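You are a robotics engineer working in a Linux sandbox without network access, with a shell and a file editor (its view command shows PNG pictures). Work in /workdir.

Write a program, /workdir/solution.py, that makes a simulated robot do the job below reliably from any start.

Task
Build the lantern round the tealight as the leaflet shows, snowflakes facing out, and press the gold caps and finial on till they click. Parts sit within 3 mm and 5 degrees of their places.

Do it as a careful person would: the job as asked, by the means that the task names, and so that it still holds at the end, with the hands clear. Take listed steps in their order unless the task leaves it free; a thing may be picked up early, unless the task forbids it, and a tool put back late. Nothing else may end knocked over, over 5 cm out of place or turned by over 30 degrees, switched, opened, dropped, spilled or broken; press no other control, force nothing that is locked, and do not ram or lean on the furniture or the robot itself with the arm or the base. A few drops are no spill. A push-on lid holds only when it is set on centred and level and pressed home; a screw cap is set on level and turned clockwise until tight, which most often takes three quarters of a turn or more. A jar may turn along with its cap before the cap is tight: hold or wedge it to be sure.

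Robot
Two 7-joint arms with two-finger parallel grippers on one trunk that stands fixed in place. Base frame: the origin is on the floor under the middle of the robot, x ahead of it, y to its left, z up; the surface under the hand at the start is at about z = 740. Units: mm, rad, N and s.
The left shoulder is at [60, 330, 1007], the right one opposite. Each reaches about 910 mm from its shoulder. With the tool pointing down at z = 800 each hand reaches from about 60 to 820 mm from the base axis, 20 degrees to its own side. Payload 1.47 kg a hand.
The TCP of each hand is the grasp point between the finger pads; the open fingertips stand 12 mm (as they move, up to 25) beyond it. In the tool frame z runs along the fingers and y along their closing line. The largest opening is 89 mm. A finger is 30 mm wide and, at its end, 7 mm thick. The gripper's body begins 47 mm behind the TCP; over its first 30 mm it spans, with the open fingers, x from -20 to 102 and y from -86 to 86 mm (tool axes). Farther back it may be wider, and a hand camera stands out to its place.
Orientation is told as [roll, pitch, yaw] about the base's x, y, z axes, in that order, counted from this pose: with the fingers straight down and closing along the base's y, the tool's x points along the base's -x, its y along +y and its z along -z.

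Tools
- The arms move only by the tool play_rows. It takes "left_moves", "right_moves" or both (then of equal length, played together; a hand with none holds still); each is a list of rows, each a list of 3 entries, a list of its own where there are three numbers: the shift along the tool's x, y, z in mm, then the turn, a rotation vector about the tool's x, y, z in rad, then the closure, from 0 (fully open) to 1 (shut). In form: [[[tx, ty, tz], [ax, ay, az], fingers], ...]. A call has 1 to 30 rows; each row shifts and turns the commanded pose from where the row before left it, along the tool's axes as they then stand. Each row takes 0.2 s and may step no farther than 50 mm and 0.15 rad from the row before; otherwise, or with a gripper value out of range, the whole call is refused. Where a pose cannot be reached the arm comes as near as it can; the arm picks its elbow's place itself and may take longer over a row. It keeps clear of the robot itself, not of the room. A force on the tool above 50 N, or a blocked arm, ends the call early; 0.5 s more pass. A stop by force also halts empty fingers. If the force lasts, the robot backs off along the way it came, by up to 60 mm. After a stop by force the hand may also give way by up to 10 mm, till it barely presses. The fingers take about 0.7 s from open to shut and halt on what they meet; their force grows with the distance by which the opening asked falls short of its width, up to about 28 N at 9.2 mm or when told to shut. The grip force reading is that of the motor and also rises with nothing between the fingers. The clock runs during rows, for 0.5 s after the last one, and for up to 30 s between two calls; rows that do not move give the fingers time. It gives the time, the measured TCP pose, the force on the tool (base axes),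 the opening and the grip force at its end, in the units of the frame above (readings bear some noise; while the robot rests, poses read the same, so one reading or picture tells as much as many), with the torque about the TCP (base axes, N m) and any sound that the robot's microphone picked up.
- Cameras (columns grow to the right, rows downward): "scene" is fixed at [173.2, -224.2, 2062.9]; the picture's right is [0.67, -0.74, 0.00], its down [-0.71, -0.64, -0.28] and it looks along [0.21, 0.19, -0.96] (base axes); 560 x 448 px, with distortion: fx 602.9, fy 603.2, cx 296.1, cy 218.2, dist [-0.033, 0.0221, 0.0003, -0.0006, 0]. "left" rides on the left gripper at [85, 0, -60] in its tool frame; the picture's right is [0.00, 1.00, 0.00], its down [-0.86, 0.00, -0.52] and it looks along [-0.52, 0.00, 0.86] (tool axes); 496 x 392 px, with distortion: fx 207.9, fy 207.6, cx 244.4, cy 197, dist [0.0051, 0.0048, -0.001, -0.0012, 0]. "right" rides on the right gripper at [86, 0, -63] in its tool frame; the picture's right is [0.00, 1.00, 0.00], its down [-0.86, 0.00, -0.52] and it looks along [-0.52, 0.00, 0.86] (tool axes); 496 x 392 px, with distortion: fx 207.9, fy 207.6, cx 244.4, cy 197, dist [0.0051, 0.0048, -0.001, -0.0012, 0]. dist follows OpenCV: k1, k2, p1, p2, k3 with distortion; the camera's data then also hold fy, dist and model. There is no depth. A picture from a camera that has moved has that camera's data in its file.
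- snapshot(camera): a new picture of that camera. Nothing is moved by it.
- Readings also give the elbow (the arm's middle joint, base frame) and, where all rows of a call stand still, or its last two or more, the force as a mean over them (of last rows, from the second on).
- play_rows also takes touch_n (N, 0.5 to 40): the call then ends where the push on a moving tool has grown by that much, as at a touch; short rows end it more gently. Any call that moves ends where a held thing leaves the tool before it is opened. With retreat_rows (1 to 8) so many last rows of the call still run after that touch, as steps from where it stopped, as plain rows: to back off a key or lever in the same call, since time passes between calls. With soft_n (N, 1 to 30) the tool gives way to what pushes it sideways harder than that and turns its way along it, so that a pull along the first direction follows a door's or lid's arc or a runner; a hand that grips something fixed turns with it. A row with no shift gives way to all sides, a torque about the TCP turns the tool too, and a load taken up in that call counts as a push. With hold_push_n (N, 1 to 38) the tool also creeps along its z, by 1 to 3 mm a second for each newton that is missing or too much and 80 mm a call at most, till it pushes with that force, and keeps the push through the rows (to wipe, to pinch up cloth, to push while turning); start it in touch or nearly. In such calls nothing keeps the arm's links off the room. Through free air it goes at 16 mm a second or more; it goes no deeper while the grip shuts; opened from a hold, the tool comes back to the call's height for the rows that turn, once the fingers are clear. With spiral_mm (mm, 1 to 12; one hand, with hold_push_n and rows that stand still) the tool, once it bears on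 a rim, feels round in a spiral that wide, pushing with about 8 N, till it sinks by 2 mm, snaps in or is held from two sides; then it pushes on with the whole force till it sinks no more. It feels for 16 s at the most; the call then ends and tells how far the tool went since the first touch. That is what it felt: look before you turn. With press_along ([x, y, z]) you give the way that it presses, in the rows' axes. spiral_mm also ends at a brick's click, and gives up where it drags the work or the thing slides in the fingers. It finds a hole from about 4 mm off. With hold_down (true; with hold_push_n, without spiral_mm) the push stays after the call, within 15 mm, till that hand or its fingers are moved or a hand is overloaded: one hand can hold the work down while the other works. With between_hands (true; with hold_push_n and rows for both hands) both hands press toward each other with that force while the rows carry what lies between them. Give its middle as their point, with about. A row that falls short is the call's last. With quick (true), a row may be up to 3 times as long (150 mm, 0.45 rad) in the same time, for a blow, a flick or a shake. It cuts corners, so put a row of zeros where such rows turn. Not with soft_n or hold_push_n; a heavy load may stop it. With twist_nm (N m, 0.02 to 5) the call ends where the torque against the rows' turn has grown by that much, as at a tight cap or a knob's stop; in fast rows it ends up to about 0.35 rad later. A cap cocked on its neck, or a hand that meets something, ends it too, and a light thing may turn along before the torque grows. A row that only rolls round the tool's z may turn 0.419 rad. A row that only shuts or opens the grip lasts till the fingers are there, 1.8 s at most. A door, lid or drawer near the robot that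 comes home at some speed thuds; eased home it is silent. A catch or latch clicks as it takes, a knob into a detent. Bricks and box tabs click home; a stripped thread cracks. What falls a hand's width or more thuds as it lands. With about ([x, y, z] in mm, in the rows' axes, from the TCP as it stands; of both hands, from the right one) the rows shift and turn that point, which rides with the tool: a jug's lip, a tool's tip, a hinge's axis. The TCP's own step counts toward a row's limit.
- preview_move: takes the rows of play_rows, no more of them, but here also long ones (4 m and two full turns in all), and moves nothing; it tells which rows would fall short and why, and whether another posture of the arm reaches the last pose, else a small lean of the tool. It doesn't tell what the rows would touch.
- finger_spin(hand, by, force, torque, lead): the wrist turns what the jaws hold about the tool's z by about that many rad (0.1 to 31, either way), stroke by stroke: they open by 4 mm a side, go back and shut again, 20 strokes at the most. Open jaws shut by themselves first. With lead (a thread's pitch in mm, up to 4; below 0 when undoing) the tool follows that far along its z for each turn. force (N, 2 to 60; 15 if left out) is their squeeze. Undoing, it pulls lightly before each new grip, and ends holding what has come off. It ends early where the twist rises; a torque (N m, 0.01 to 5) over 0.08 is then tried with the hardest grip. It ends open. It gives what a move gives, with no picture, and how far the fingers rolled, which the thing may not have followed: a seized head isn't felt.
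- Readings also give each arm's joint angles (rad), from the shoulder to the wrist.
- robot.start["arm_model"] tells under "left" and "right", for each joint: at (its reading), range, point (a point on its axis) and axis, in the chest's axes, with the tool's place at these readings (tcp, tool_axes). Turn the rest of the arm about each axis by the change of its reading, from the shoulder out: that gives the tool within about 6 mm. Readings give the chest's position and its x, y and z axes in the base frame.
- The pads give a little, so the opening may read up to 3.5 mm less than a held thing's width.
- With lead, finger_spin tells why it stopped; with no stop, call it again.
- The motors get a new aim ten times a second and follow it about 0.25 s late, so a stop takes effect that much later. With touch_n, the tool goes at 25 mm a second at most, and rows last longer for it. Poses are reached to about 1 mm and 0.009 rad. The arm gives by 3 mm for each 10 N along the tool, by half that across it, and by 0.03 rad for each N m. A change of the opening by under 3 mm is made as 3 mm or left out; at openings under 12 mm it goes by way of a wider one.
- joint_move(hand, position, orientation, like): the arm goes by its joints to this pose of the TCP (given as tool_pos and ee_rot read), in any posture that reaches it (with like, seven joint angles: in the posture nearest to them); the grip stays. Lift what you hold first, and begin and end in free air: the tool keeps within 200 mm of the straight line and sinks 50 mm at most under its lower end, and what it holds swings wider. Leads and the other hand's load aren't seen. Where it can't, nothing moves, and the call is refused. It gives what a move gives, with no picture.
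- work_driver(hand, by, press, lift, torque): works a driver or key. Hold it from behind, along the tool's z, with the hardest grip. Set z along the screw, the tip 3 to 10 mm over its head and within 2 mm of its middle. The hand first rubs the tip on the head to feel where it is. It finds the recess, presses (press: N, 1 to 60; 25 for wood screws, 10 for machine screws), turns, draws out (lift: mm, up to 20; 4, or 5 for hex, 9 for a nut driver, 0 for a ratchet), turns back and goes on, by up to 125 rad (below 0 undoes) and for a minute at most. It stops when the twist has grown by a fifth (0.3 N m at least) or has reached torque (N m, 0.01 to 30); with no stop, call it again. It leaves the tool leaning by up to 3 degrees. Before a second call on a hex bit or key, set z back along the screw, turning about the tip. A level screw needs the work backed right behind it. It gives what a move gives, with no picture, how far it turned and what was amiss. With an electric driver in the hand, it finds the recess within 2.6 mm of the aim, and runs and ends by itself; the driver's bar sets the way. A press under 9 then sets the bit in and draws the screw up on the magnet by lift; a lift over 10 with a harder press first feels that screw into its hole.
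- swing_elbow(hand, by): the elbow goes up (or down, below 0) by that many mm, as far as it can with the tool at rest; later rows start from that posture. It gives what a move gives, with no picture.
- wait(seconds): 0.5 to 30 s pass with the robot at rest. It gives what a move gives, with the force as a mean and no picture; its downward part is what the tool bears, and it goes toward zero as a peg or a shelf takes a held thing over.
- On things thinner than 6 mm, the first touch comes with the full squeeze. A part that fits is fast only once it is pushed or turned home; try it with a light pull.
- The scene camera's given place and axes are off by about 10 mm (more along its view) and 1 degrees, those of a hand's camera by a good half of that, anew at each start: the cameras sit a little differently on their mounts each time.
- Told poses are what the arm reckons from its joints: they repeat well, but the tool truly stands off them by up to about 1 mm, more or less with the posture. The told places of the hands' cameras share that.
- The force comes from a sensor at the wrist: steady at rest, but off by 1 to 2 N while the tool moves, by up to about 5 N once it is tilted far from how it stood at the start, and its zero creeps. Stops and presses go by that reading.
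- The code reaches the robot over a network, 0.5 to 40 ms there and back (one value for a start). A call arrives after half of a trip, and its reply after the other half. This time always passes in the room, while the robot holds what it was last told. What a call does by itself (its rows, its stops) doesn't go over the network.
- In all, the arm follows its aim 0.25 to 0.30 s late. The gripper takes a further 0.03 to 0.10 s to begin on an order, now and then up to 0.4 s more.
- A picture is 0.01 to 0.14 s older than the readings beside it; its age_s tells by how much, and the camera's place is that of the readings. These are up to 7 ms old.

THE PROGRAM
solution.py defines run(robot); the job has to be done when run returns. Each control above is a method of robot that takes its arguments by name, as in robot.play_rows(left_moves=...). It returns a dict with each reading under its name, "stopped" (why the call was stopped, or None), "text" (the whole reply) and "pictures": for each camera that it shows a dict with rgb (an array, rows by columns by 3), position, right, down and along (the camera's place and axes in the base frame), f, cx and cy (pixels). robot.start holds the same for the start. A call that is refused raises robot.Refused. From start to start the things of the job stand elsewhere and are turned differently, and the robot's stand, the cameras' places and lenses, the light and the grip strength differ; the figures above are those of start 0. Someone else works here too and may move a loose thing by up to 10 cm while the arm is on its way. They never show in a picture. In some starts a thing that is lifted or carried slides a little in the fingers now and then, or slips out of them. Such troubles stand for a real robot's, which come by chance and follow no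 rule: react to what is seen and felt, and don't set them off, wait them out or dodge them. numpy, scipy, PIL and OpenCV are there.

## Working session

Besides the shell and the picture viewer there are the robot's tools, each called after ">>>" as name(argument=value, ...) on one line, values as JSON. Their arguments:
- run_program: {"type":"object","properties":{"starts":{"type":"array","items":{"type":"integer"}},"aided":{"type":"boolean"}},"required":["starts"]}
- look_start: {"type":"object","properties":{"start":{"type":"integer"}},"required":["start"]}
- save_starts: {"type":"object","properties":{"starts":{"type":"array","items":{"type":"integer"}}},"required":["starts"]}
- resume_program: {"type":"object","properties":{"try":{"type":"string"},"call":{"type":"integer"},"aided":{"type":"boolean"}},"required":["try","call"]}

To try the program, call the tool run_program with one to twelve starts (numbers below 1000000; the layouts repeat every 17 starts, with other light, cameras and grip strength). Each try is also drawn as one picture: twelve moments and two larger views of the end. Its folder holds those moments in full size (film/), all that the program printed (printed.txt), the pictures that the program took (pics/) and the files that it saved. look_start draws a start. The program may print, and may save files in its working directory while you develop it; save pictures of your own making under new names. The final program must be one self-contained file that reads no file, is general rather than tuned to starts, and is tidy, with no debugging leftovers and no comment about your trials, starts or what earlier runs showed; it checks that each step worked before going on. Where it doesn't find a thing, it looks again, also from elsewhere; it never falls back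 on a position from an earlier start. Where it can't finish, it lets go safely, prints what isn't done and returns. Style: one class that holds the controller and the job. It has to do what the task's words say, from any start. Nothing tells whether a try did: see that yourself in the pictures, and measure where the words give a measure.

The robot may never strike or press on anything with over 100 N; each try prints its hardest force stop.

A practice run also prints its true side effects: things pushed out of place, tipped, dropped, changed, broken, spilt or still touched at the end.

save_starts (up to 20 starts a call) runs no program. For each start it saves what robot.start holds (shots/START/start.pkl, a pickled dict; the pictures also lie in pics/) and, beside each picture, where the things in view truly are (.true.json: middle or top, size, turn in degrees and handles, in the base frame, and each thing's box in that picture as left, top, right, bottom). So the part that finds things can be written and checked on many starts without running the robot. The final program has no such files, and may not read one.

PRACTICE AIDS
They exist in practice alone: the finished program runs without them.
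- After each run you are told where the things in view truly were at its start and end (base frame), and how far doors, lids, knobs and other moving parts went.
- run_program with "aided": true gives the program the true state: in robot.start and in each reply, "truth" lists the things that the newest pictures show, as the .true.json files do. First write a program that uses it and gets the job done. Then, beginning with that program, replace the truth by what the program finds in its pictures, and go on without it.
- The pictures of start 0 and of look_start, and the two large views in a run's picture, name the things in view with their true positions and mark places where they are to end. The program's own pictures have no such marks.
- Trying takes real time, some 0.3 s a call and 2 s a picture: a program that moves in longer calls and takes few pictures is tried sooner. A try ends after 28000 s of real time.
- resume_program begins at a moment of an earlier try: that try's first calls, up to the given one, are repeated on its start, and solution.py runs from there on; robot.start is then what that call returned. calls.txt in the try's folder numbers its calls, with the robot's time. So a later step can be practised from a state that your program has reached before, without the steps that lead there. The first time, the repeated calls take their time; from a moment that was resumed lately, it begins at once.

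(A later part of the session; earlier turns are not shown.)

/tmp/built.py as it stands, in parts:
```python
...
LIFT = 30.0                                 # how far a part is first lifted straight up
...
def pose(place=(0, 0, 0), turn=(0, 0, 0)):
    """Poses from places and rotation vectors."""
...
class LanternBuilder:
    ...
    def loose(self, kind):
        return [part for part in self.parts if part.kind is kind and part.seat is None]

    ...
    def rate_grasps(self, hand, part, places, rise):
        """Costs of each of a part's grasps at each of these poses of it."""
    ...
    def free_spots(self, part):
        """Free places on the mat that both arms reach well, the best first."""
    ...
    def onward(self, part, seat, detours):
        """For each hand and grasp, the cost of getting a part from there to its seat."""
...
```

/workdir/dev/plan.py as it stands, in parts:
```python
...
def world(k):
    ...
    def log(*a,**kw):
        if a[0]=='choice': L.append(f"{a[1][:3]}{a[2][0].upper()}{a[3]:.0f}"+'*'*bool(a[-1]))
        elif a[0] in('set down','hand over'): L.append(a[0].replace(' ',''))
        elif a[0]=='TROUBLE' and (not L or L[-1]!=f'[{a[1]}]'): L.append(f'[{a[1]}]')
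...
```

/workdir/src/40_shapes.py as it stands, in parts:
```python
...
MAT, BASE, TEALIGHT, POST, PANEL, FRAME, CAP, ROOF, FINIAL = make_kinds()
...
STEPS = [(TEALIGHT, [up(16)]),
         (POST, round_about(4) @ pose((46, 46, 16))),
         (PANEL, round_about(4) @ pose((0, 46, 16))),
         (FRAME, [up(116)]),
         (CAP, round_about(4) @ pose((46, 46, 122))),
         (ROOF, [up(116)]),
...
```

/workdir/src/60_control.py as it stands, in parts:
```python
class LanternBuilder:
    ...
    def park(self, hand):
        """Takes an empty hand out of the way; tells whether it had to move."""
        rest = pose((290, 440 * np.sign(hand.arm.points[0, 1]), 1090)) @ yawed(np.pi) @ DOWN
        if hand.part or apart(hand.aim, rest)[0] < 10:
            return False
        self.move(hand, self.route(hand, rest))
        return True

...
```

```bash
cd /workdir; cat runs/020_start13/log.txt | cut -c1-230; echo; cat runs/020_start16/log.txt | cut -c1-230
```

```text
49 base [ 660.2 -120.5  748.6] 14 0.88
49 found crown frame [ 705.1 -280.9  756.1] 1.83 0.91 0.91
49 found roof [ 705.5 -412.   748.4] 1.47 0.72 0.72
49 found tealight [493.  -51.4 748. ] 2.46 0.86 0.86
49 found post [505.3  14.4 748.6] 1.32 0.73 0.73
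49 found post [505.4 179.3 748.4] 1.25 0.70 0.70
49 found post [505.2  69.8 748.5] 1.25 0.69 0.69
49 found post [505.4 124.4 748.5] 1.18 0.65 0.65
49 found panel [729.6  40.1 748.3] 1.53 0.70 0.70
49 found panel [638.9 154.  748.4] 1.44 0.67 0.67
49 found panel [728.6 153.8 747.9] 1.44 0.69 0.69
49 found panel [639.1  40.2 749. ] 1.39 0.64 0.64
49 green 6.52
49 green 1.56
49 green 4.22
49 green 5.48
55 gold [ 462.5 -300.5  748.4] f90/-178:2.16 f90/-171:1.88 c90/-33:1.80 f106/161:1.78 f108/158:1.72 f89/38:1.69 c91/166:1.65 c91/149:1.48
61 gold [ 615.  -343.   748.4] c1/-14:1.90 c91/5:1.51 c89/-168:1.50 c89/-167:1.48 c179/-90:1.48 c89/108:1.48 c90/-69:1.45 c89/-77:1.45
68 gold [ 502.5 -363.   748.4] c1/-37:2.06 c90/-72:1.63 c179/-98:1.62 c90/104:1.57 c89/-79:1.57 c89/89:1.53 c89/-168:1.51 c88/-175:1.46
74 gold [ 462.5 -455.5  748.4] c1/-79:2.42 c89/47:1.91 c89/132:1.86 c89/-36:1.85 c91/138:1.82 c179/152:1.80 c90/-123:1.77 c90/-138:1.71
80 gold [ 492.5 -410.5  748.4] c1/-52:2.13 c180/158:1.75 c89/45:1.68 c89/132:1.65 c89/-36:1.59 c90/-115:1.57 c90/-135:1.54 c90/-77:1.48
80 == CK stock t151 real140
80 choice tealight right 1.84 [493.  -51.4 748. ] z [-0. -0. -1.] 
83 sight tealight right 0.87 0.21 0.00
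85 sight tealight right 0.72 0.39 0.00
86 width 37.00
89 measure 1 support 0.67 0.67 0.82 grip [-0.5 -0.  -0.2] [-0.1 -3.8  0. ] base [ 0.  -0.1  0.6]
91 entered [-0.   0.1 -5.8] [-0.2  0.2 -0.2]
92 seated -0.24 [0.  0.2 0.3] [0.4 0.3]
94 == CK tealight t174 real168
94 choice post right 0.84 [505.4 179.3 748.4] z [ 0.3 -0.  -1. ] 
97 sight post right 0.85 0.58 0.01
99 sight post right 0.93 0.21 0.00
100 width 18.20
102 TROUBLE the post slipped out of the fingers
148 choice post right 1.07 [505.4 124.4 748.5] z [ 0.3 -0.  -1. ] 
151 sight post right 0.88 0.49 0.01
153 sight post right 0.92 0.24 0.00
155 width 18.20
158 measure 1 support 0.86 0.86 0.83 grip [-0.1  0.  -0.1] [6.5 5.  1. ] base [-0.2  0.   0.3]
161 entered [-0.2  0.  -6.3] [-0.4  0.6 -0.2]
163 seated 0.98 [-0.1  0.8  0.2] [ 0.1 -0.8]
165 == CK post t306 real318
204 choice post right 0.69 [505.3  14.4 748.6] z [ 0. -0. -1.] 
207 sight post right 0.95 0.48 0.01
209 sight post right 0.89 0.38 0.00
210 width 18.20
213 measure 1 support 0.85 0.85 0.86 grip [ 0.   0.  -0.1] [0.8 0.1 0.3] base [-0.  -0.4  0.3]
219 entered [ 0.1 -0.2 -6.5] [-0.3  0.7  0.1]
221 seated 0.93 [-0.2  0.4  0.6] [ 0.1 -1.1]
223 == CK post t410 real428
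269 found post [ 401.9 -580.5  740.4] 0.91 0.39 0.16
269 choice post right 0.59 [505.2  69.8 748.5] z [ 0. -0. -1.] 
272 sight post right 0.94 0.52 0.01
274 sight post right 0.92 0.16 0.00
275 width 18.20
278 measure 1 support 0.87 0.87 0.83 grip [-0.3  0.  -0.3] [ 3.6 -2.9  0.3] base [ 0.2 -0.7  1. ]
284 entered [-0.2  0.2 -6.2] [-0.5  0.2  0.2]
286 seated -0.00 [-1.8 -0.3  3.5] [0.7 0.2]
288 == CK post t527 real542
333 found post [ 402.4 -581.9  740.4] 0.92 0.38 0.17
334 END t613 real610

49 base [660.2  30.8 747.9] 14 0.88
49 found crown frame [ 705.4 -129.4  755.5] 1.85 0.93 0.93
49 found roof [ 705.9 -260.1  747.6] 1.56 0.79 0.79
49 found tealight [512.   81.5 747.4] 2.51 0.90 0.90
49 found post [504.7 165.8 747.8] 1.46 0.87 0.87
49 found post [504.9 220.7 747.8] 1.31 0.80 0.80
49 found post [504.9 275.6 747.8] 1.24 0.73 0.73
49 found post [504.1 335.4 747.7] 1.17 0.66 0.66
49 found panel [729.4 190.7 747.4] 1.61 0.75 0.75
49 found panel [638.9 191.3 747.5] 1.52 0.66 0.66
49 found panel [728.8 305.1 747.4] 1.44 0.71 0.71
49 found panel [638.4 305.1 747.7] 1.34 0.66 0.66
49 green 8.00
49 green 5.41
49 green 4.59
49 green 2.52
56 gold [460.   18.  747.7] f90/-17:2.38 f90/-17:2.38 f106/-16:2.19 f106/-17:2.12 f90/-173:1.87 f108/-172:1.83 f90/-157:1.77 f109/-159:1.76
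62 gold [ 787.5 -182.   747.7] c1/102:2.21 c179/-88:1.98 c90/107:1.80 c90/175:1.79 c90/-71:1.77 c90/94:1.74 c89/-104:1.72 c91/-69:1.71
69 gold [ 557.5 -142.   747.7] c1/25:2.06 c89/177:1.71 c88/175:1.68 c90/-3:1.65 c180/-146:1.57 c91/-5:1.55 c90/-82:1.50 c90/-72:1.48
76 gold [ 495.  -257.   747.7] c1/30:2.01 c87/152:1.65 c88/152:1.63 c92/-27:1.61 c87/158:1.58 c92/-27:1.58 c90/64:1.50 c90/-28:1.45
82 gold [ 640.  -294.5  747.7] c1/93:0.84 c180/81:0.78 c90/72:0.75 c90/-127:0.75 c90/-87:0.75 c90/72:0.75 c90/158:0.70 c90/-15:0.59
82 gold [ 640.  -309.5  739.7] f90/96:0.44 f90/115:0.42 f108/-23:0.41 f90/-46:0.40 f107/-154:0.39 c91/-87:0.36 f109/94:0.36 f108/-94:0.28
82 == CK stock t167 real155
82 choice tealight right 1.66 [512.   81.5 747.4] z [-0. -0. -1.] 
85 sight tealight right 0.85 0.25 0.00
87 sight tealight right 0.74 0.65 0.00
88 width 36.70
93 measure 1 support 0.73 0.73 0.84 grip [-0.1 -0.   0.1] [-0.2 -0.1  0. ] base [ 0.4 -0.2  0.4]
96 entered [ 0.3  0.2 -1.4] [-0.9 -0.6  0.6]
102 entered [-0.8 -0.4 -5.5] [ 0.  -0.1  0.5]
103 seated 0.47 [-0.1 -0.2  0.9] [-0.5 -0.3]
105 == CK tealight t204 real203
105 choice post left 1.14 [504.1 335.4 747.7] z [ 0.  -0.3 -1. ] 
108 sight post left 0.84 5.12 0.01
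108 TROUBLE the post was not where it had been seen
135 found post [504.4 330.6 747.6] 1.34 0.80 0.80
135 choice post left 1.30 [504.4 330.6 747.6] z [ 0.   0.3 -1. ] 
139 sight post left 0.85 0.30 0.02
141 sight post left 0.92 0.69 0.00
142 width 18.10
145 measure 1 support 0.86 0.86 0.79 grip [-0.2  0.  -0.2] [-4.5  3.2 -0.6] base [-0.7  0.2  0.1]
148 entered [ 0.7  0.4 -7. ] [ 0.3  0.2 -0.2]
150 seated 0.90 [0.6 0.2 0.9] [-0.5  0.3]
152 == CK post t293 real289
152 choice post right 1.08 [504.7 165.8 747.8] z [ 0.3 -0.  -1. ] 
156 sight post right 0.89 0.73 0.00
158 sight post right 0.94 0.11 0.00
160 width 18.10
163 measure 1 support 0.89 0.89 0.83 grip [-0.  -0.  -0.1] [-0.7 -1.7 -0.5] base [ 0.7 -0.   0.6]
165 entered [ 0.1  0.  -6.7] [0.  0.5 0.1]
167 seated 0.57 [-0.2  0.6  1.1] [0.4 0.1]
169 == CK post t327 real332
169 choice post left 0.58 [504.9 275.6 747.8] z [ 0.  0. -1.] 
172 sight post left 0.94 0.34 0.00
174 sight post left 0.90 0.24 0.00
175 width 18.10
179 measure 1 support 0.83 0.83 0.79 grip [-0.2  0.  -0.3] [-2.   2.5  0.6] base [-0.5  0.4  0.8]
182 entered [ 0.1 -0.2 -6.4] [ 0.1  0.  -0.2]
184 seated 0.11 [0.3 0.3 0.6] [0.7 0.5]
186 == CK post t358 real382
186 choice post left 0.43 [504.9 220.7 747.8] z [ 0.  0. -1.] 
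189 sight post left 0.95 0.16 0.00
191 sight post left 0.92 0.34 0.00
193 width 18.10
196 measure 1 support 0.66 0.66 0.89 grip [ 0.  0. -0.] [1.1 1.8 0.2] base [-0.3 -0.   0.8]
200 entered [ 0.1  0.2 -6.5] [ 0.5 -0.2  0.2]
202 seated 6.72 [0.4 0.2 0.6] [-0.3  0.3]
203 measure 1 support 0.72 0.72 0.75 grip [0.1 0.  0.1] [-1.7 -0.2 -0.6] base [0.1 0.3 1. ]
205 seated 6.63 [0.2 0.6 1.2] [ 1.  -0.9]
206 measure 1 support 0.76 0.76 0.76 grip [ 0.6 -0.   0.7] [ 4.2 -3.5 -0.2] base [0.4 0.  1. ]
208 seated 6.04 [-2.8  2.4 13. ] [ 1.4 -0.7]
209 measure 1 support 0.76 0.76 0.75 grip [-0.  -0.   0.1] [ 0.4 -2.2 -0.1] base [ 0.4 -0.1  1.1]
211 TROUBLE the post does not go home
213 measure 1 support 0.68 0.68 0.80 grip [0.1 0.  0.2] [-0.1 -3.8  0. ] base [-0.7 -0.   0.3]
217 entered [-0.1 -0.2 -6.2] [0.8 0.  0. ]
219 seated 5.90 [0.2 0.  0.9] [-0.1 -0.8]
220 measure 1 support 0.77 0.77 0.72 grip [ 0.  -0.   0.1] [-0.1  0.6 -0.4] base [ 0.2 -0.3  1. ]
222 seated 5.82 [-0.1  0.2  0.6] [0.2 0. ]
223 measure 1 support 0.72 0.72 0.73 grip [0.2 0.  0.4] [ 0.1 -4.2 -0.6] base [-0.2 -0.4  0.9]
225 seated 5.54 [0.1 0.1 1.4] [ 0.2 -0.6]
226 measure 1 support 0.73 0.73 0.69 grip [ 0.  -0.   0.1] [ 0.1 -1.  -0.7] base [-0.1 -0.2  0.7]
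228 TROUBLE the post does not go home
230 measure 1 support 0.75 0.75 0.86 grip [-0.1  0.   0.1] [-1.1  5.8  0.2] base [-0.5 -0.9  0.2]
232 entered [ 0.8 -0.5 -6.1] [ 2.  -0.1 -0.1]
234 seated 5.53 [0.5 0.4 0.9] [-1.3 -0.2]
235 measure 1 support 0.74 0.74 0.63 grip [-0.  -0.   0.1] [-0.9 -2.6 -0.3] base [-0.6 -0.   0.7]
237 seated 5.38 [ 0.1 -0.1  0.6] [-0.7 -0.4]
238 measure 1 support 0.74 0.74 0.62 grip [-0.1 -0.   0.1] [-0.2 -2.6 -0.2] base [-0.3 -0.   0.7]
240 seated 5.31 [-5.8  1.9 11.8] [-0.2 -1.1]
241 measure 1 support 0.74 0.74 0.67 grip [-0.2 -0.  -0.1] [ 0.3 -2.3 -0.2] base [-0.2 -0.3  0.6]
243 TROUBLE the post does not go home
245 measure 1 support 0.72 0.72 0.80 grip [-0.1  0.   0. ] [-1.5  3.7  0.2] base [ 0.1 -0.5 -0.1]
247 entered [ 0.3  0.3 -5.7] [ 0.4 -0.1  0. ]
249 seated 5.61 [0.3 0.2 1.2] [ 0.1 -0.3]
250 measure 1 support 0.74 0.74 0.83 grip [-0.1 -0.   0. ] [-0.5 -2.9  0.1] base [-0.5  0.1  0.7]
252 seated 5.48 [0.2 0.4 1.3] [-0.5  0.2]
253 measure 1 support 0.78 0.78 0.81 grip [-0.1  0.   0. ] [-0.  -2.2 -0.5] base [-0.6  0.1  0.6]
255 seated 5.55 [0.  0.3 1.4] [-0.1 -0.3]
256 measure 1 support 0.77 0.77 0.85 grip [-0.1 -0.   0. ] [ 1.5 -0.2 -0.3] base [-0.6 -0.1  0.8]
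258 TROUBLE the post does not go home
260 measure 1 support 0.71 0.71 0.78 grip [0.1 0.  0. ] [0.9 6.4 0.1] base [-0.7 -0.2 -0.2]
263 entered [ 0.3 -0.4 -6.7] [ 1.6 -0.1  0.5]
265 seated 5.44 [0.2 0.2 1.3] [-1.9 -0.8]
266 measure 1 support 0.75 0.75 0.65 grip [0. 0. 0.] [ 0.8  1.  -0.4] base [-0.9 -0.8  0.5]
268 seated 5.83 [-0.4 -1.   0.7] [-0.4 -0.5]
269 measure 1 support 0.76 0.76 0.69 grip [-0.   0.   0.1] [-1.9 -3.1 -0.3] base [-0.4 -0.8  1. ]
271 seated 5.36 [-4.9  0.6 12.3] [ 0.8 -0.7]
272 measure 1 support 0.74 0.74 0.85 grip [-0.  -0.  -0.1] [ 0.9  8.6 -0.4] base [-0.4 -0.8  0.5]
274 TROUBLE the post does not go home
276 measure 1 support 0.75 0.75 0.85 grip [-0.1  0.   0. ] [-0.5  3.9  0.1] base [-0.1 -0.5 -0.2]
280 entered [-0.1 -0.2 -6.9] [ 1.6 -0.4  0.4]
282 seated 5.41 [0.5 0.4 1.5] [-1.3 -0.3]
283 measure 1 support 0.74 0.74 0.71 grip [-0.1 -0.  -0.1] [ 1.   2.1 -0.2] base [-0.5 -0.6  0.8]
285 seated 5.49 [0.2 0.6 0.6] [-0.7 -0.2]
286 measure 1 support 0.78 0.78 0.76 grip [-0.1  0.  -0.1] [ 0.2  3.  -0.2] base [-0.6 -0.5  0.7]
288 seated 5.71 [-2.9  1.4 11.4] [ 0.1 -0.7]
289 measure 1 support 0.76 0.76 0.79 grip [ 0.1 -0.   0. ] [ 0.7  3.2 -0.4] base [-0.5 -0.9  0.8]
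291 TROUBLE the post does not go home
293 measure 1 support 0.75 0.75 0.84 grip [-0.1  0.  -0. ] [-0.1  0.7  0.1] base [-0.5 -0.9 -0.1]
296 entered [ 0.1 -0.3 -6.5] [ 0.5 -0.1  0. ]
298 seated 5.33 [ 0.2 -0.2  0.9] [ 0.8 -0.4]
299 measure 1 support 0.74 0.74 0.80 grip [ 0.1 -0.   0. ] [ 0.1  3.7 -0.5] base [-0.2  0.   0.5]
301 seated 5.51 [ 0.5 -0.3  1.1] [ 0.9 -0.2]
302 measure 1 support 0.75 0.75 0.81 grip [ 0.2 -0.   0.1] [ 0.2 10.3 -0.4] base [-0.1 -0.   0.7]
304 seated 5.33 [-4.7  3.4 12.1] [ 0.9 -0.2]
305 measure 1 support 0.79 0.79 0.83 grip [-0. -0.  0.] [-0.4  5.6  0.5] base [-0.5  0.2  0.6]
307 TROUBLE the post does not go home
309 measure 1 support 0.76 0.76 0.81 grip [-0.1  0.   0. ] [-0.2  4.7  0.2] base [-0.6  0.1 -0. ]
311 entered [ 0.1  0.2 -6.5] [ 1.1 -0.5 -0.6]
313 seated 5.11 [ 0.4 -0.4  0.7] [-0.3 -0.2]
314 measure 1 support 0.75 0.75 0.85 grip [-0.1  0.   0. ] [-2.   0.2  0.2] base [-0.7 -0.1  0.5]
316 seated 5.22 [0.3 0.1 1.1] [ 0.2 -0.2]
317 measure 1 support 0.72 0.72 0.82 grip [-0.   0.   0.1] [-0.2 -0.9 -0.3] base [-0.8 -0.1  0.6]
319 seated 5.25 [-3.4  0.8 11.7] [ 0.7 -0.5]
320 measure 1 support 0.75 0.75 0.82 grip [-0.1 -0.  -0.1] [ 2.1  2.4 -0.6] base [-0.9  0.1  0.8]
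322 TROUBLE the post does not go home
324 measure 1 support 0.78 0.78 0.81 grip [-0.1  0.   0. ] [0.3 5.9 0.2] base [-1.   0.3  0. ]
327 entered [ 0.6 -0.5 -6. ] [ 1.  -0.3  0.3]
329 seated 4.95 [0.2 0.5 1.3] [-0.3 -0.5]
330 measure 1 support 0.73 0.73 0.83 grip [-0. -0.  0.] [-0.7  1.6  0.3] base [-0.3 -0.3  0.6]
332 seated 5.02 [ 0.2 -0.1  0.7] [-0.1 -0.2]
333 measure 1 support 0.75 0.75 0.81 grip [0. 0. 0.] [ 0.6  1.6 -0.4] base [-0.4 -0.2  0.7]
335 seated 5.09 [-1.5  1.5 11.7] [ 0.2 -0.5]
336 measure 1 support 0.75 0.75 0.84 grip [ 0.1 -0.   0. ] [0.1 6.1 0.5] base [-0.5 -0.4  0.8]
338 TROUBLE the post does not go home
340 measure 1 support 0.78 0.78 0.78 grip [0.1 0.  0. ] [ 0.2 10.   0.1] base [-1.   0.  -0.1]
343 entered [ 0.9  0.  -6.2] [0.6 0.1 0.7]
345 seated 4.88 [ 0.5 -0.4  1.1] [ 0.1 -0.4]
346 measure 1 support 0.76 0.76 0.82 grip [-0.1  0.  -0.1] [-0.5  0.8 -0.6] base [-0.2 -0.5  0.7]
348 seated 4.76 [0.3 0.3 1. ] [ 0.2 -0.6]
349 measure 1 support 0.79 0.79 0.83 grip [-0.1 -0.  -0.1] [-0.6  0.9  0. ] base [-0.2 -0.4  0.5]
351 seated 4.93 [-2.8  1.8 11.7] [ 0.4 -0.6]
352 measure 1 support 0.75 0.75 0.83 grip [-0.  0.  0.] [ 1.1  0.2 -0.2] base [-0.3 -0.2  0.7]
354 TROUBLE the post does not go home
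356 measure 1 support 0.75 0.75 0.82 grip [-0.  0. -0.] [-0.3  1.   0.2] base [ 0.1 -0.8  0.2]
362 entered [-0.  -0.2 -6.1] [0.5 0.1 0.2]
364 seated 4.85 [ 0.3 -0.1  0.9] [-0.3  0.1]
365 measure 1 support 0.82 0.82 0.82 grip [ 0. -0.  0.] [-0.5  4.2 -0.3] base [-0.5  0.4  0.7]
367 seated 4.64 [0.6 0.4 1.1] [ 0.5 -0.5]
368 measure 1 support 0.76 0.76 0.81 grip [-0.1 -0.   0. ] [-0.3 -1.4 -0.1] base [-0.2  0.2  0.6]
370 seated 4.74 [-2.7  2.8 10.7] [ 0.6 -0.8]
371 measure 1 support 0.73 0.73 0.81 grip [ 0. -0.  0.] [0.6 0.7 0.1] base [-0.3  0.1  0.7]
373 TROUBLE the post does not go home
375 measure 1 support 0.74 0.74 0.84 grip [-0.  0.  0.] [0.1 1.2 0.2] base [-0.  -0.   0.1]
377 entered [ 0.3 -0.1 -6.1] [ 0.2 -0.3  0.2]
379 seated 4.83 [-0.3 -0.6  0.5] [ 0.8 -0.7]
380 measure 1 support 0.78 0.78 0.83 grip [0. 0. 0.] [-0.3  0.5 -0.2] base [-0.  -0.2  0.7]
382 seated 4.68 [ 0.  -0.8  0.6] [0.9 0.3]
383 measure 1 support 0.76 0.76 0.81 grip [-0.1  0.  -0. ] [-0.  -0.7 -0.6] base [-0.2  0.3  0.6]
385 seated 4.82 [-4.3  3.3 11.9] [ 0.7 -0.3]
386 measure 1 support 0.75 0.75 0.81 grip [-0. -0.  0.] [ 0.1 -0.5 -0.7] base [-0.3 -0.2  0.7]
388 TROUBLE the post does not go home
390 measure 1 support 0.72 0.72 0.77 grip [0.1 0.  0. ] [-0.3  3.5  0.1] base [ 0.2 -0.   0.2]
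392 entered [ 0.4  0.4 -6.5] [ 0.5 -0.4  0.3]
394 seated 4.85 [ 0.1 -0.4  0.6] [ 0.6 -0.4]
395 measure 1 support 0.79 0.79 0.81 grip [-0. -0.  0.] [-0.7  0.5 -0.3] base [-0.3 -0.   1. ]
397 seated 4.62 [ 0.2 -0.7  1.4] [ 0.2 -0.3]
398 measure 1 support 0.79 0.79 0.82 grip [-0.1  0.  -0. ] [ 0.3 -0.5 -0.3] base [-0.7  0.1  0.7]
400 seated 4.66 [-4.2  3.  12.6] [ 0.5 -0.4]
401 measure 1 support 0.76 0.76 0.82 grip [ 0. -0.  0.] [ 0.2  0.3 -0.6] base [-0.8 -0.2  0.7]
403 TROUBLE the post does not go home
405 measure 1 support 0.78 0.78 0.85 grip [0.1 0.  0.1] [-1.3  8.1  0.3] base [-0.1  0.1  0.1]
409 entered [-0.5  0.1 -7.2] [ 0.8 -0.1  0.4]
411 seated 4.50 [ 0.2 -0.4  0.7] [-0.2  0.3]
412 measure 1 support 0.81 0.81 0.85 grip [-0.1  0.  -0. ] [-1.7 -0.2 -0.2] base [-0.5  0.1  0.8]
414 seated 4.52 [0.2 0.1 0.9] [ 0.3 -0.8]
415 measure 1 support 0.79 0.79 0.82 grip [-0.1 -0.1 -0. ] [ 2.2 -0.5 -0.3] base [-0.5 -0.1  0.8]
417 seated 4.43 [-3.   1.2 12.3] [ 0.2 -0.8]
418 measure 1 support 0.77 0.77 0.82 grip [-0. -0.  0.] [1.3 0.4 0.2] base [-0.7 -0.3  0.6]
420 TROUBLE the post does not go home
422 measure 1 support 0.82 0.82 0.74 grip [0.1 0.1 0.1] [ 0.4 11.1  0.3] base [-0.3 -0.1  0.4]
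428 entered [0.3 0.4 3.4] [0.6 0.3 1.4]
435 entered [-0.9 -0.7 -6.8] [ 0.3 -0.6  0.2]
437 seated 4.20 [0.4 0.  1.1] [-1.2  0.2]
438 measure 1 support 0.85 0.85 0.82 grip [-0.1 -0.  -0.1] [ 0.9  5.1 -0.2] base [-0.5  0.2  1. ]
440 seated 4.20 [ 0.1 -0.8  0.6] [-1.  -0.4]
441 measure 1 support 0.87 0.87 0.82 grip [-0.  0.  0.] [ 0.2  3.2 -0.1] base [-0.6  0.   0.9]
443 seated 4.28 [-4.4  2.9 11.1] [-0.4 -1. ]
444 measure 1 support 0.83 0.83 0.83 grip [-0.  0.  0.] [-0.1  3.9 -0.1] base [-0.4 -0.1  1.1]
446 TROUBLE the post does not go home
446 END t736 real1568
```

View /workdir/runs/020_start13/film.png

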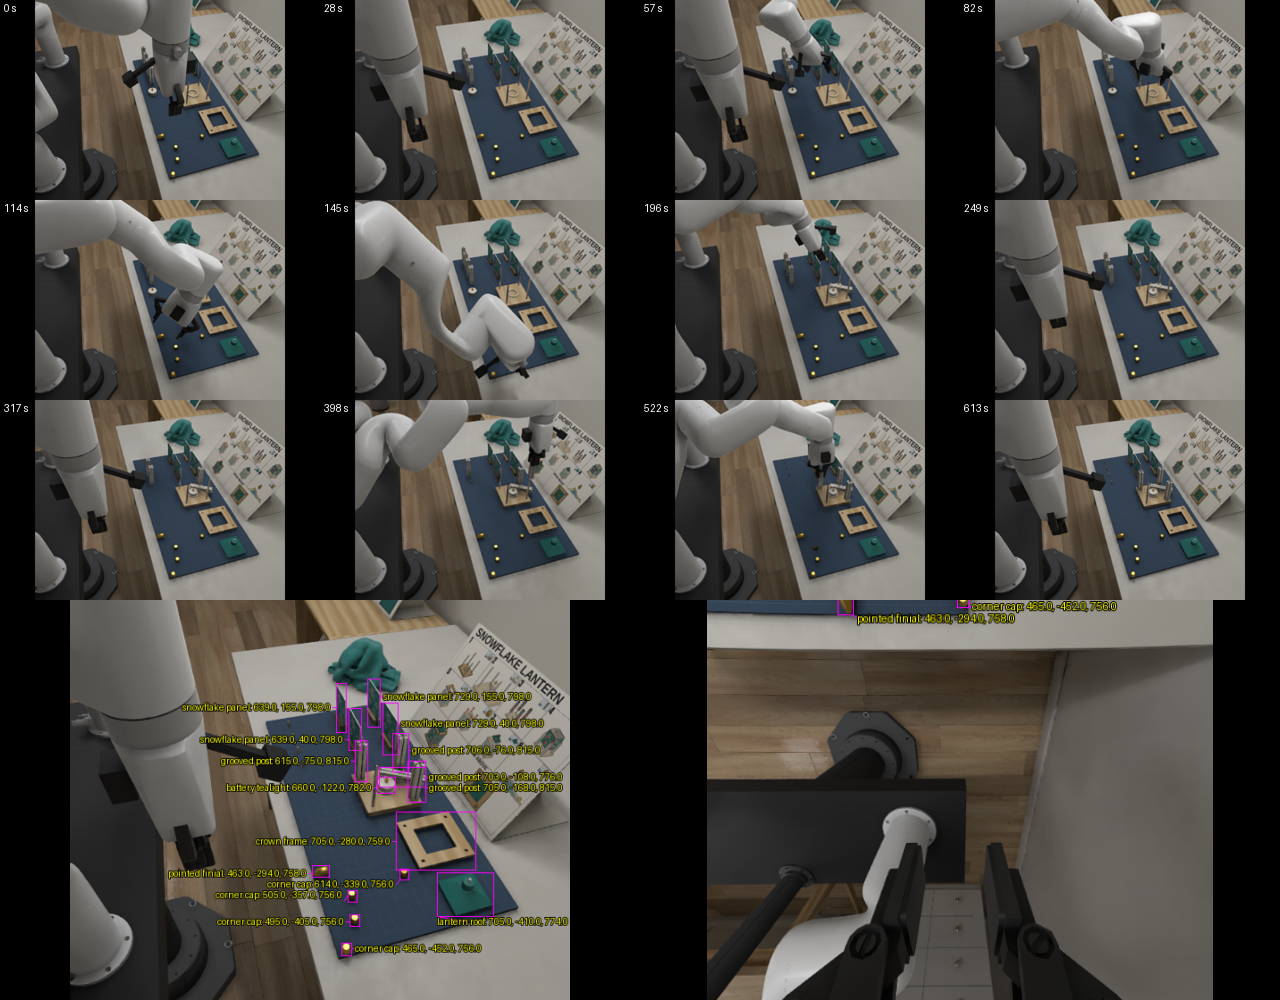

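```bash
cd /workdir; sed -n 100,103p runs/020_start13/trace.txt | cut -c1-250; grep -n "" runs/020_start13/calls.txt | sed -n 100,104p | cut -c1-400; ls runs/020_start13/ runs/020_start13/film; cat dev/ov.py; python dev/ov.py 020_start16 196 210 4
```

```text
100 t184.2 play_rows right 2 {} [502.3, 179.4, 844.2] F[-0.3, 0.5, -0.1] w18.2  
101 t185.6 play_rows right 4 {} [502.4, 179.2, 874.1] F[-0.3, 0.4, -0.3] w18.2  
102 t188.9 play_rows right 15 {} [704.0, -74.9, 992.6] F[-0.1, 0.2, 0.4] w0.0 stopped in row 15 (right hand): the held thing left the tool; the commanded pose is now the measured one 
103 t192.5 play_rows right 15 {} [708.1, -135.9, 936.5] F[0.0, 0.1, -0.2] w0.0  
100:100 184.2 s play_rows
101:101 185.6 s play_rows
102:102 188.9 s play_rows
103:103 192.5 s play_rows
104:104 192.6 s snapshot
runs/020_start13/:
calls.txt
ck
film
film.png
log.txt
ov
pics
printed.txt
solution.py
trace.txt
vw

runs/020_start13/film:
00_0s.png
01_28s.png
02_57s.png
03_82s.png
04_114s.png
05_145s.png
06_196s.png
07_249s.png
08_317s.png
09_398s.png
10_522s.png
11_613s.png
import sys,glob,cv2,numpy as np
d=sorted(glob.glob(f'/workdir/runs/{sys.argv[1]}*'))[-1]; a,b=int(sys.argv[2]),int(sys.argv[3]); cols=int(sys.argv[4]) if len(sys.argv)>4 else 4
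ims=[cv2.imread(f) for f in sorted(glob.glob(d+'/ov/*.png')) if a<=int(f.split('/')[-1][:4])<=b]
cols=min(cols,len(ims))
while len(ims)%cols: ims.append(ims[0]*0)
cv2.imwrite('/workdir/pics/a.png',np.vstack([np.hstack(ims[i:i+cols]) for i in range(0,len(ims),cols)])); print(len(ims))
4
```

View /workdir/pics/a.png

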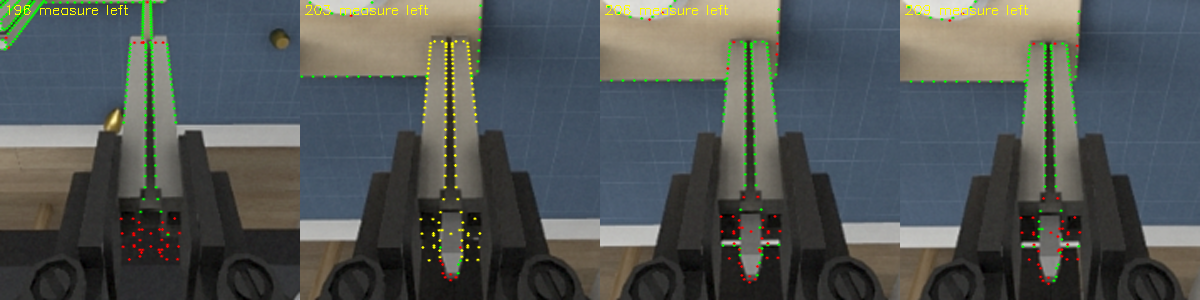

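```bash
cd /workdir
cat > dev/t.py <<'E'
from plan import *
def stage(b,upto):
    for kind,seats in STEPS:
        if kind is upto: break
        for p,s in zip(b.loose(kind),seats): p.seat=s; p.pose=b.base.pose@s
if __name__=='__main__':
  for k in (0,6):
    b,r=world(k); stage(b,CAP); b.log=lambda *a,**k:0
    for h in b.hands: b.park(h)
    caps=b.loose(CAP); print([ (p.pose[:3,3],p.pose[:3,2]) for p in caps])
    seats=STEPS[4][1]
    part=caps[0]
    tilt=np.degrees(np.arccos(-CAP.tools[:,2,2]))
    for s in seats:
        t=time.time(); c=b.onward(part,s,False)
        print((b.base.pose@s)[:3,3],[sorted(set(np.round(tilt[np.isfinite(x)]).astype(int).tolist())) for x in c],time.time()-t)
E
cd dev; python t.py 2>&1 | grep -v -i "gimbal\|^  "
```

```text
[(array([ 409., -353.,  748.]), array([0., 0., 1.])), (array([ 698., -123.,  740.]), array([0., 0., 1.])), (array([ 339.6, -109.1,  748. ]), array([ 0.2, -1. ,  0. ])), (array([ 395., -305.,  748.]), array([0., 0., 1.]))]
[606.  26. 870.] [[0, 15, 30, 45, 60, 75, 90], [0, 15, 30, 45, 60, 75]] 1.8699979782104492
[514.  26. 870.] [[0, 15, 30, 45, 60, 75, 90], [0, 15, 30, 45, 60, 75, 90]] 1.7194323539733887
[514. -66. 870.] [[0, 15, 30, 45, 60, 75, 90], [0, 15, 30, 45, 60, 75, 90]] 1.7458734512329102
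[606. -66. 870.] [[0, 15, 30, 45, 60, 75], [0, 15, 30, 45, 60, 75, 90]] 1.8038125038146973
[(array([ 383.3, -306.8,  748. ]), array([0.2, 1. , 0. ])), (array([ 720., -396.,  748.]), array([0., 0., 1.])), (array([ 513., -333.,  748.]), array([0., 0., 1.])), (array([ 445., -355.,  748.]), array([0., 0., 1.]))]
[656. -24. 870.] [[0, 15, 30, 45, 60, 75, 90], [0, 15, 30, 45, 60, 75]] 1.7308003902435303
[564. -24. 870.] [[0, 15, 30, 45, 60, 75, 90], [0, 15, 30, 45, 60, 75, 90]] 1.778590202331543
[ 564. -116.  870.] [[0, 15, 30, 45, 60, 75, 90], [0, 15, 30, 45, 60, 75, 90]] 1.9028544425964355
[ 656. -116.  870.] [[15, 30, 45, 60], [0, 15, 30, 45, 60, 75, 90]] 1.764070749282837
```

```bash
cd /workdir/dev; cat > t2.py <<'E'
from t import *
b,r=world(6); stage(b,CAP); b.log=lambda *a,**k:0
for h in b.hands: b.park(h)
part=b.loose(CAP)[0]; s=STEPS[4][1][2]
tilt=np.degrees(np.arccos(-CAP.tools[:,2,2]))
c=b.onward(part,s,False)
part.pose=b.free_spots(part)[0]@CAP.rests[3]; print(part.pose)
pc=[b.rate_grasps(h,part,part.pose@CAP.symmetry,LIFT).min(1) for h in b.hands]
for g in np.flatnonzero(abs(tilt-90)<1): print(g,CAP.tools[g][:3,3],CAP.tools[g][:3,0],c[:,g],pc[0][g],pc[1][g])
E
python t2.py 2>&1 | grep -v -i "gimbal"
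```

```text
[[  0.   -0.5   0.9 432.8]
 [  0.    0.9   0.5 -14.2]
 [ -1.    0.    0.  756. ]
 [  0.    0.    0.    1. ]]
110 [19.5  0.   8. ] [-0.  0.  1.] [inf inf] 1.61849177795817 1.6006881586170665
111 [19.5  0.   3. ] [-0.  0.  1.] [inf inf] 1.6243746246387012 1.6277837975675975
112 [19.5  0.  13. ] [-0.  0.  1.] [inf inf] 1.6124667344255172 1.5730630966105887
113 [19.5  0.  -2. ] [-0.  0.  1.] [inf inf] 1.6301161545064713 1.6543533969205453
114 [19.5  0.  18. ] [-0.  0.  1.] [7.2 6.8] 1.6062985682855087 1.545781904773734
115 [21.  0.  8.] [-0.  0.  1.] [inf inf] 1.3109420962920462 1.2853058207716659
116 [21.  0.  3.] [-0.  0.  1.] [inf inf] 1.3167990075286333 1.312231514842717
117 [21.  0. 13.] [-0.  0.  1.] [inf inf] 1.3049435445817128 1.2578467651871996
118 [21.  0. -2.] [-0.  0.  1.] [inf inf] 1.322515179433577 1.3386271151999536
119 [21.  0. 18.] [-0.  0.  1.] [7.6 7.1] 1.2988024054575968 1.2381656793892837
120 [-19.5   0.    8. ] [-0.  0. -1.] [inf inf] 1.5992054937003108 inf
121 [-19.5   0.   13. ] [-0.  0. -1.] [inf inf] 1.594573935037927 inf
122 [-19.5   0.    3. ] [-0.  0. -1.] [inf inf] 1.6036863287748422 inf
123 [-19.5   0.   18. ] [-0.  0. -1.] [6.2 5.7] 1.5897905662209846 inf
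124 [-19.5   0.   -2. ] [-0.  0. -1.] [inf inf] 1.6080174890419392 inf
125 [-21.   0.   8.] [-0.  0. -1.] [inf inf] 1.2916557074884771 inf
126 [-21.   0.  13.] [-0.  0. -1.] [inf inf] 1.2870506414983818 inf
127 [-21.   0.   3.] [-0.  0. -1.] [inf inf] 1.2961106062904306 inf
128 [-21.   0.  18.] [-0.  0. -1.] [6.5 6.1] 1.282294300568135 inf
129 [-21.   0.  -2.] [-0.  0. -1.] [inf inf] 1.3004164077878733 inf
200 [  0.  -19.5   8. ] [-1.  0.  0.] [inf inf] inf 1.625000386402269
201 [  0.  -19.5   8. ] [1. 0. 0.] [inf inf] 1.50072455457044 1.7185403842485498
202 [  6.  -19.5   8. ] [-1.  0.  0.] [inf inf] inf 1.6306493350568805
203 [ -6.  -19.5   8. ] [1. 0. 0.] [inf inf] 1.5205269975810491 1.7142640823400044
204 [ -6.  -19.5   8. ] [-1.  0.  0.] [inf inf] inf 1.618942154328395
205 [  6.  -19.5   8. ] [1. 0. 0.] [inf inf] 1.4849619813744956 1.7223998205231656
206 [ 11.  -19.5   8. ] [-1.  0.  0.] [inf inf] 5.689765259877718 1.4881093344702618
207 [-11.  -19.5   8. ] [1. 0. 0.] [inf inf] 1.4521451597630686 1.5452497703249504
208 [-11.  -19.5   8. ] [-1.  0.  0.] [inf inf] inf 1.6135791949890559
209 [ 11.  -19.5   8. ] [1. 0. 0.] [inf inf] 1.471543556213644 1.725299596648223
210 [  0. -22.   8.] [-1.  0.  0.] [inf inf] inf 1.0993491292421136
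211 [  0. -22.   8.] [1. 0. 0.] [inf inf] 0.9881341928558127 1.1928890824566696
212 [  6. -22.   8.] [-1.  0.  0.] [inf inf] 5.45642832712727 1.104940104684958
213 [ -6. -22.   8.] [1. 0. 0.] [inf inf] 1.0033694646160334 1.1886744459842018
214 [ -6. -22.   8.] [-1.  0.  0.] [inf inf] inf 1.093352562188358
215 [  6. -22.   8.] [1. 0. 0.] [inf inf] 0.9725296826685018 1.196690545127007
216 [ 11. -22.   8.] [-1.  0.  0.] [inf inf] 5.1808360350576645 1.0098194493573702
217 [-11. -22.   8.] [1. 0. 0.] [inf inf] 0.9688400989362781 1.1111726418568033
218 [-11. -22.   8.] [-1.  0.  0.] [inf inf] inf 1.0880437481862248
219 [ 11. -22.   8.] [1. 0. 0.] [inf inf] 0.9592399702535062 1.1995448895409362
220 [  0.  -23.5   8. ] [-1.  0.  0.] [inf inf] inf 0.7839248641528604
221 [  0.  -23.5   8. ] [1. 0. 0.] [inf inf] 0.6805619621007537 0.87746479094388
222 [  6.  -23.5   8. ] [-1.  0.  0.] [inf inf] 5.151003208402616 0.789481159937849
223 [ -6.  -23.5   8. ] [1. 0. 0.] [inf inf] 0.6957001720441802 0.8732870427496082
224 [ -6.  -23.5   8. ] [-1.  0.  0.] [inf inf] inf 0.7779651851331959
225 [  6.  -23.5   8. ] [1. 0. 0.] [inf inf] 0.6650520799327 0.8812315737260484
226 [ 11.  -23.5   8. ] [-1.  0.  0.] [inf inf] 4.8752394057223345 0.7196826097121318
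227 [-11.  -23.5   8. ] [1. 0. 0.] [inf inf] 0.6788611060502256 0.8507295036646422
228 [-11.  -23.5   8. ] [-1.  0.  0.] [inf inf] inf 0.7726887608157458
229 [ 11.  -23.5   8. ] [1. 0. 0.] [inf inf] 0.6518394201302998 0.88405874079537
```

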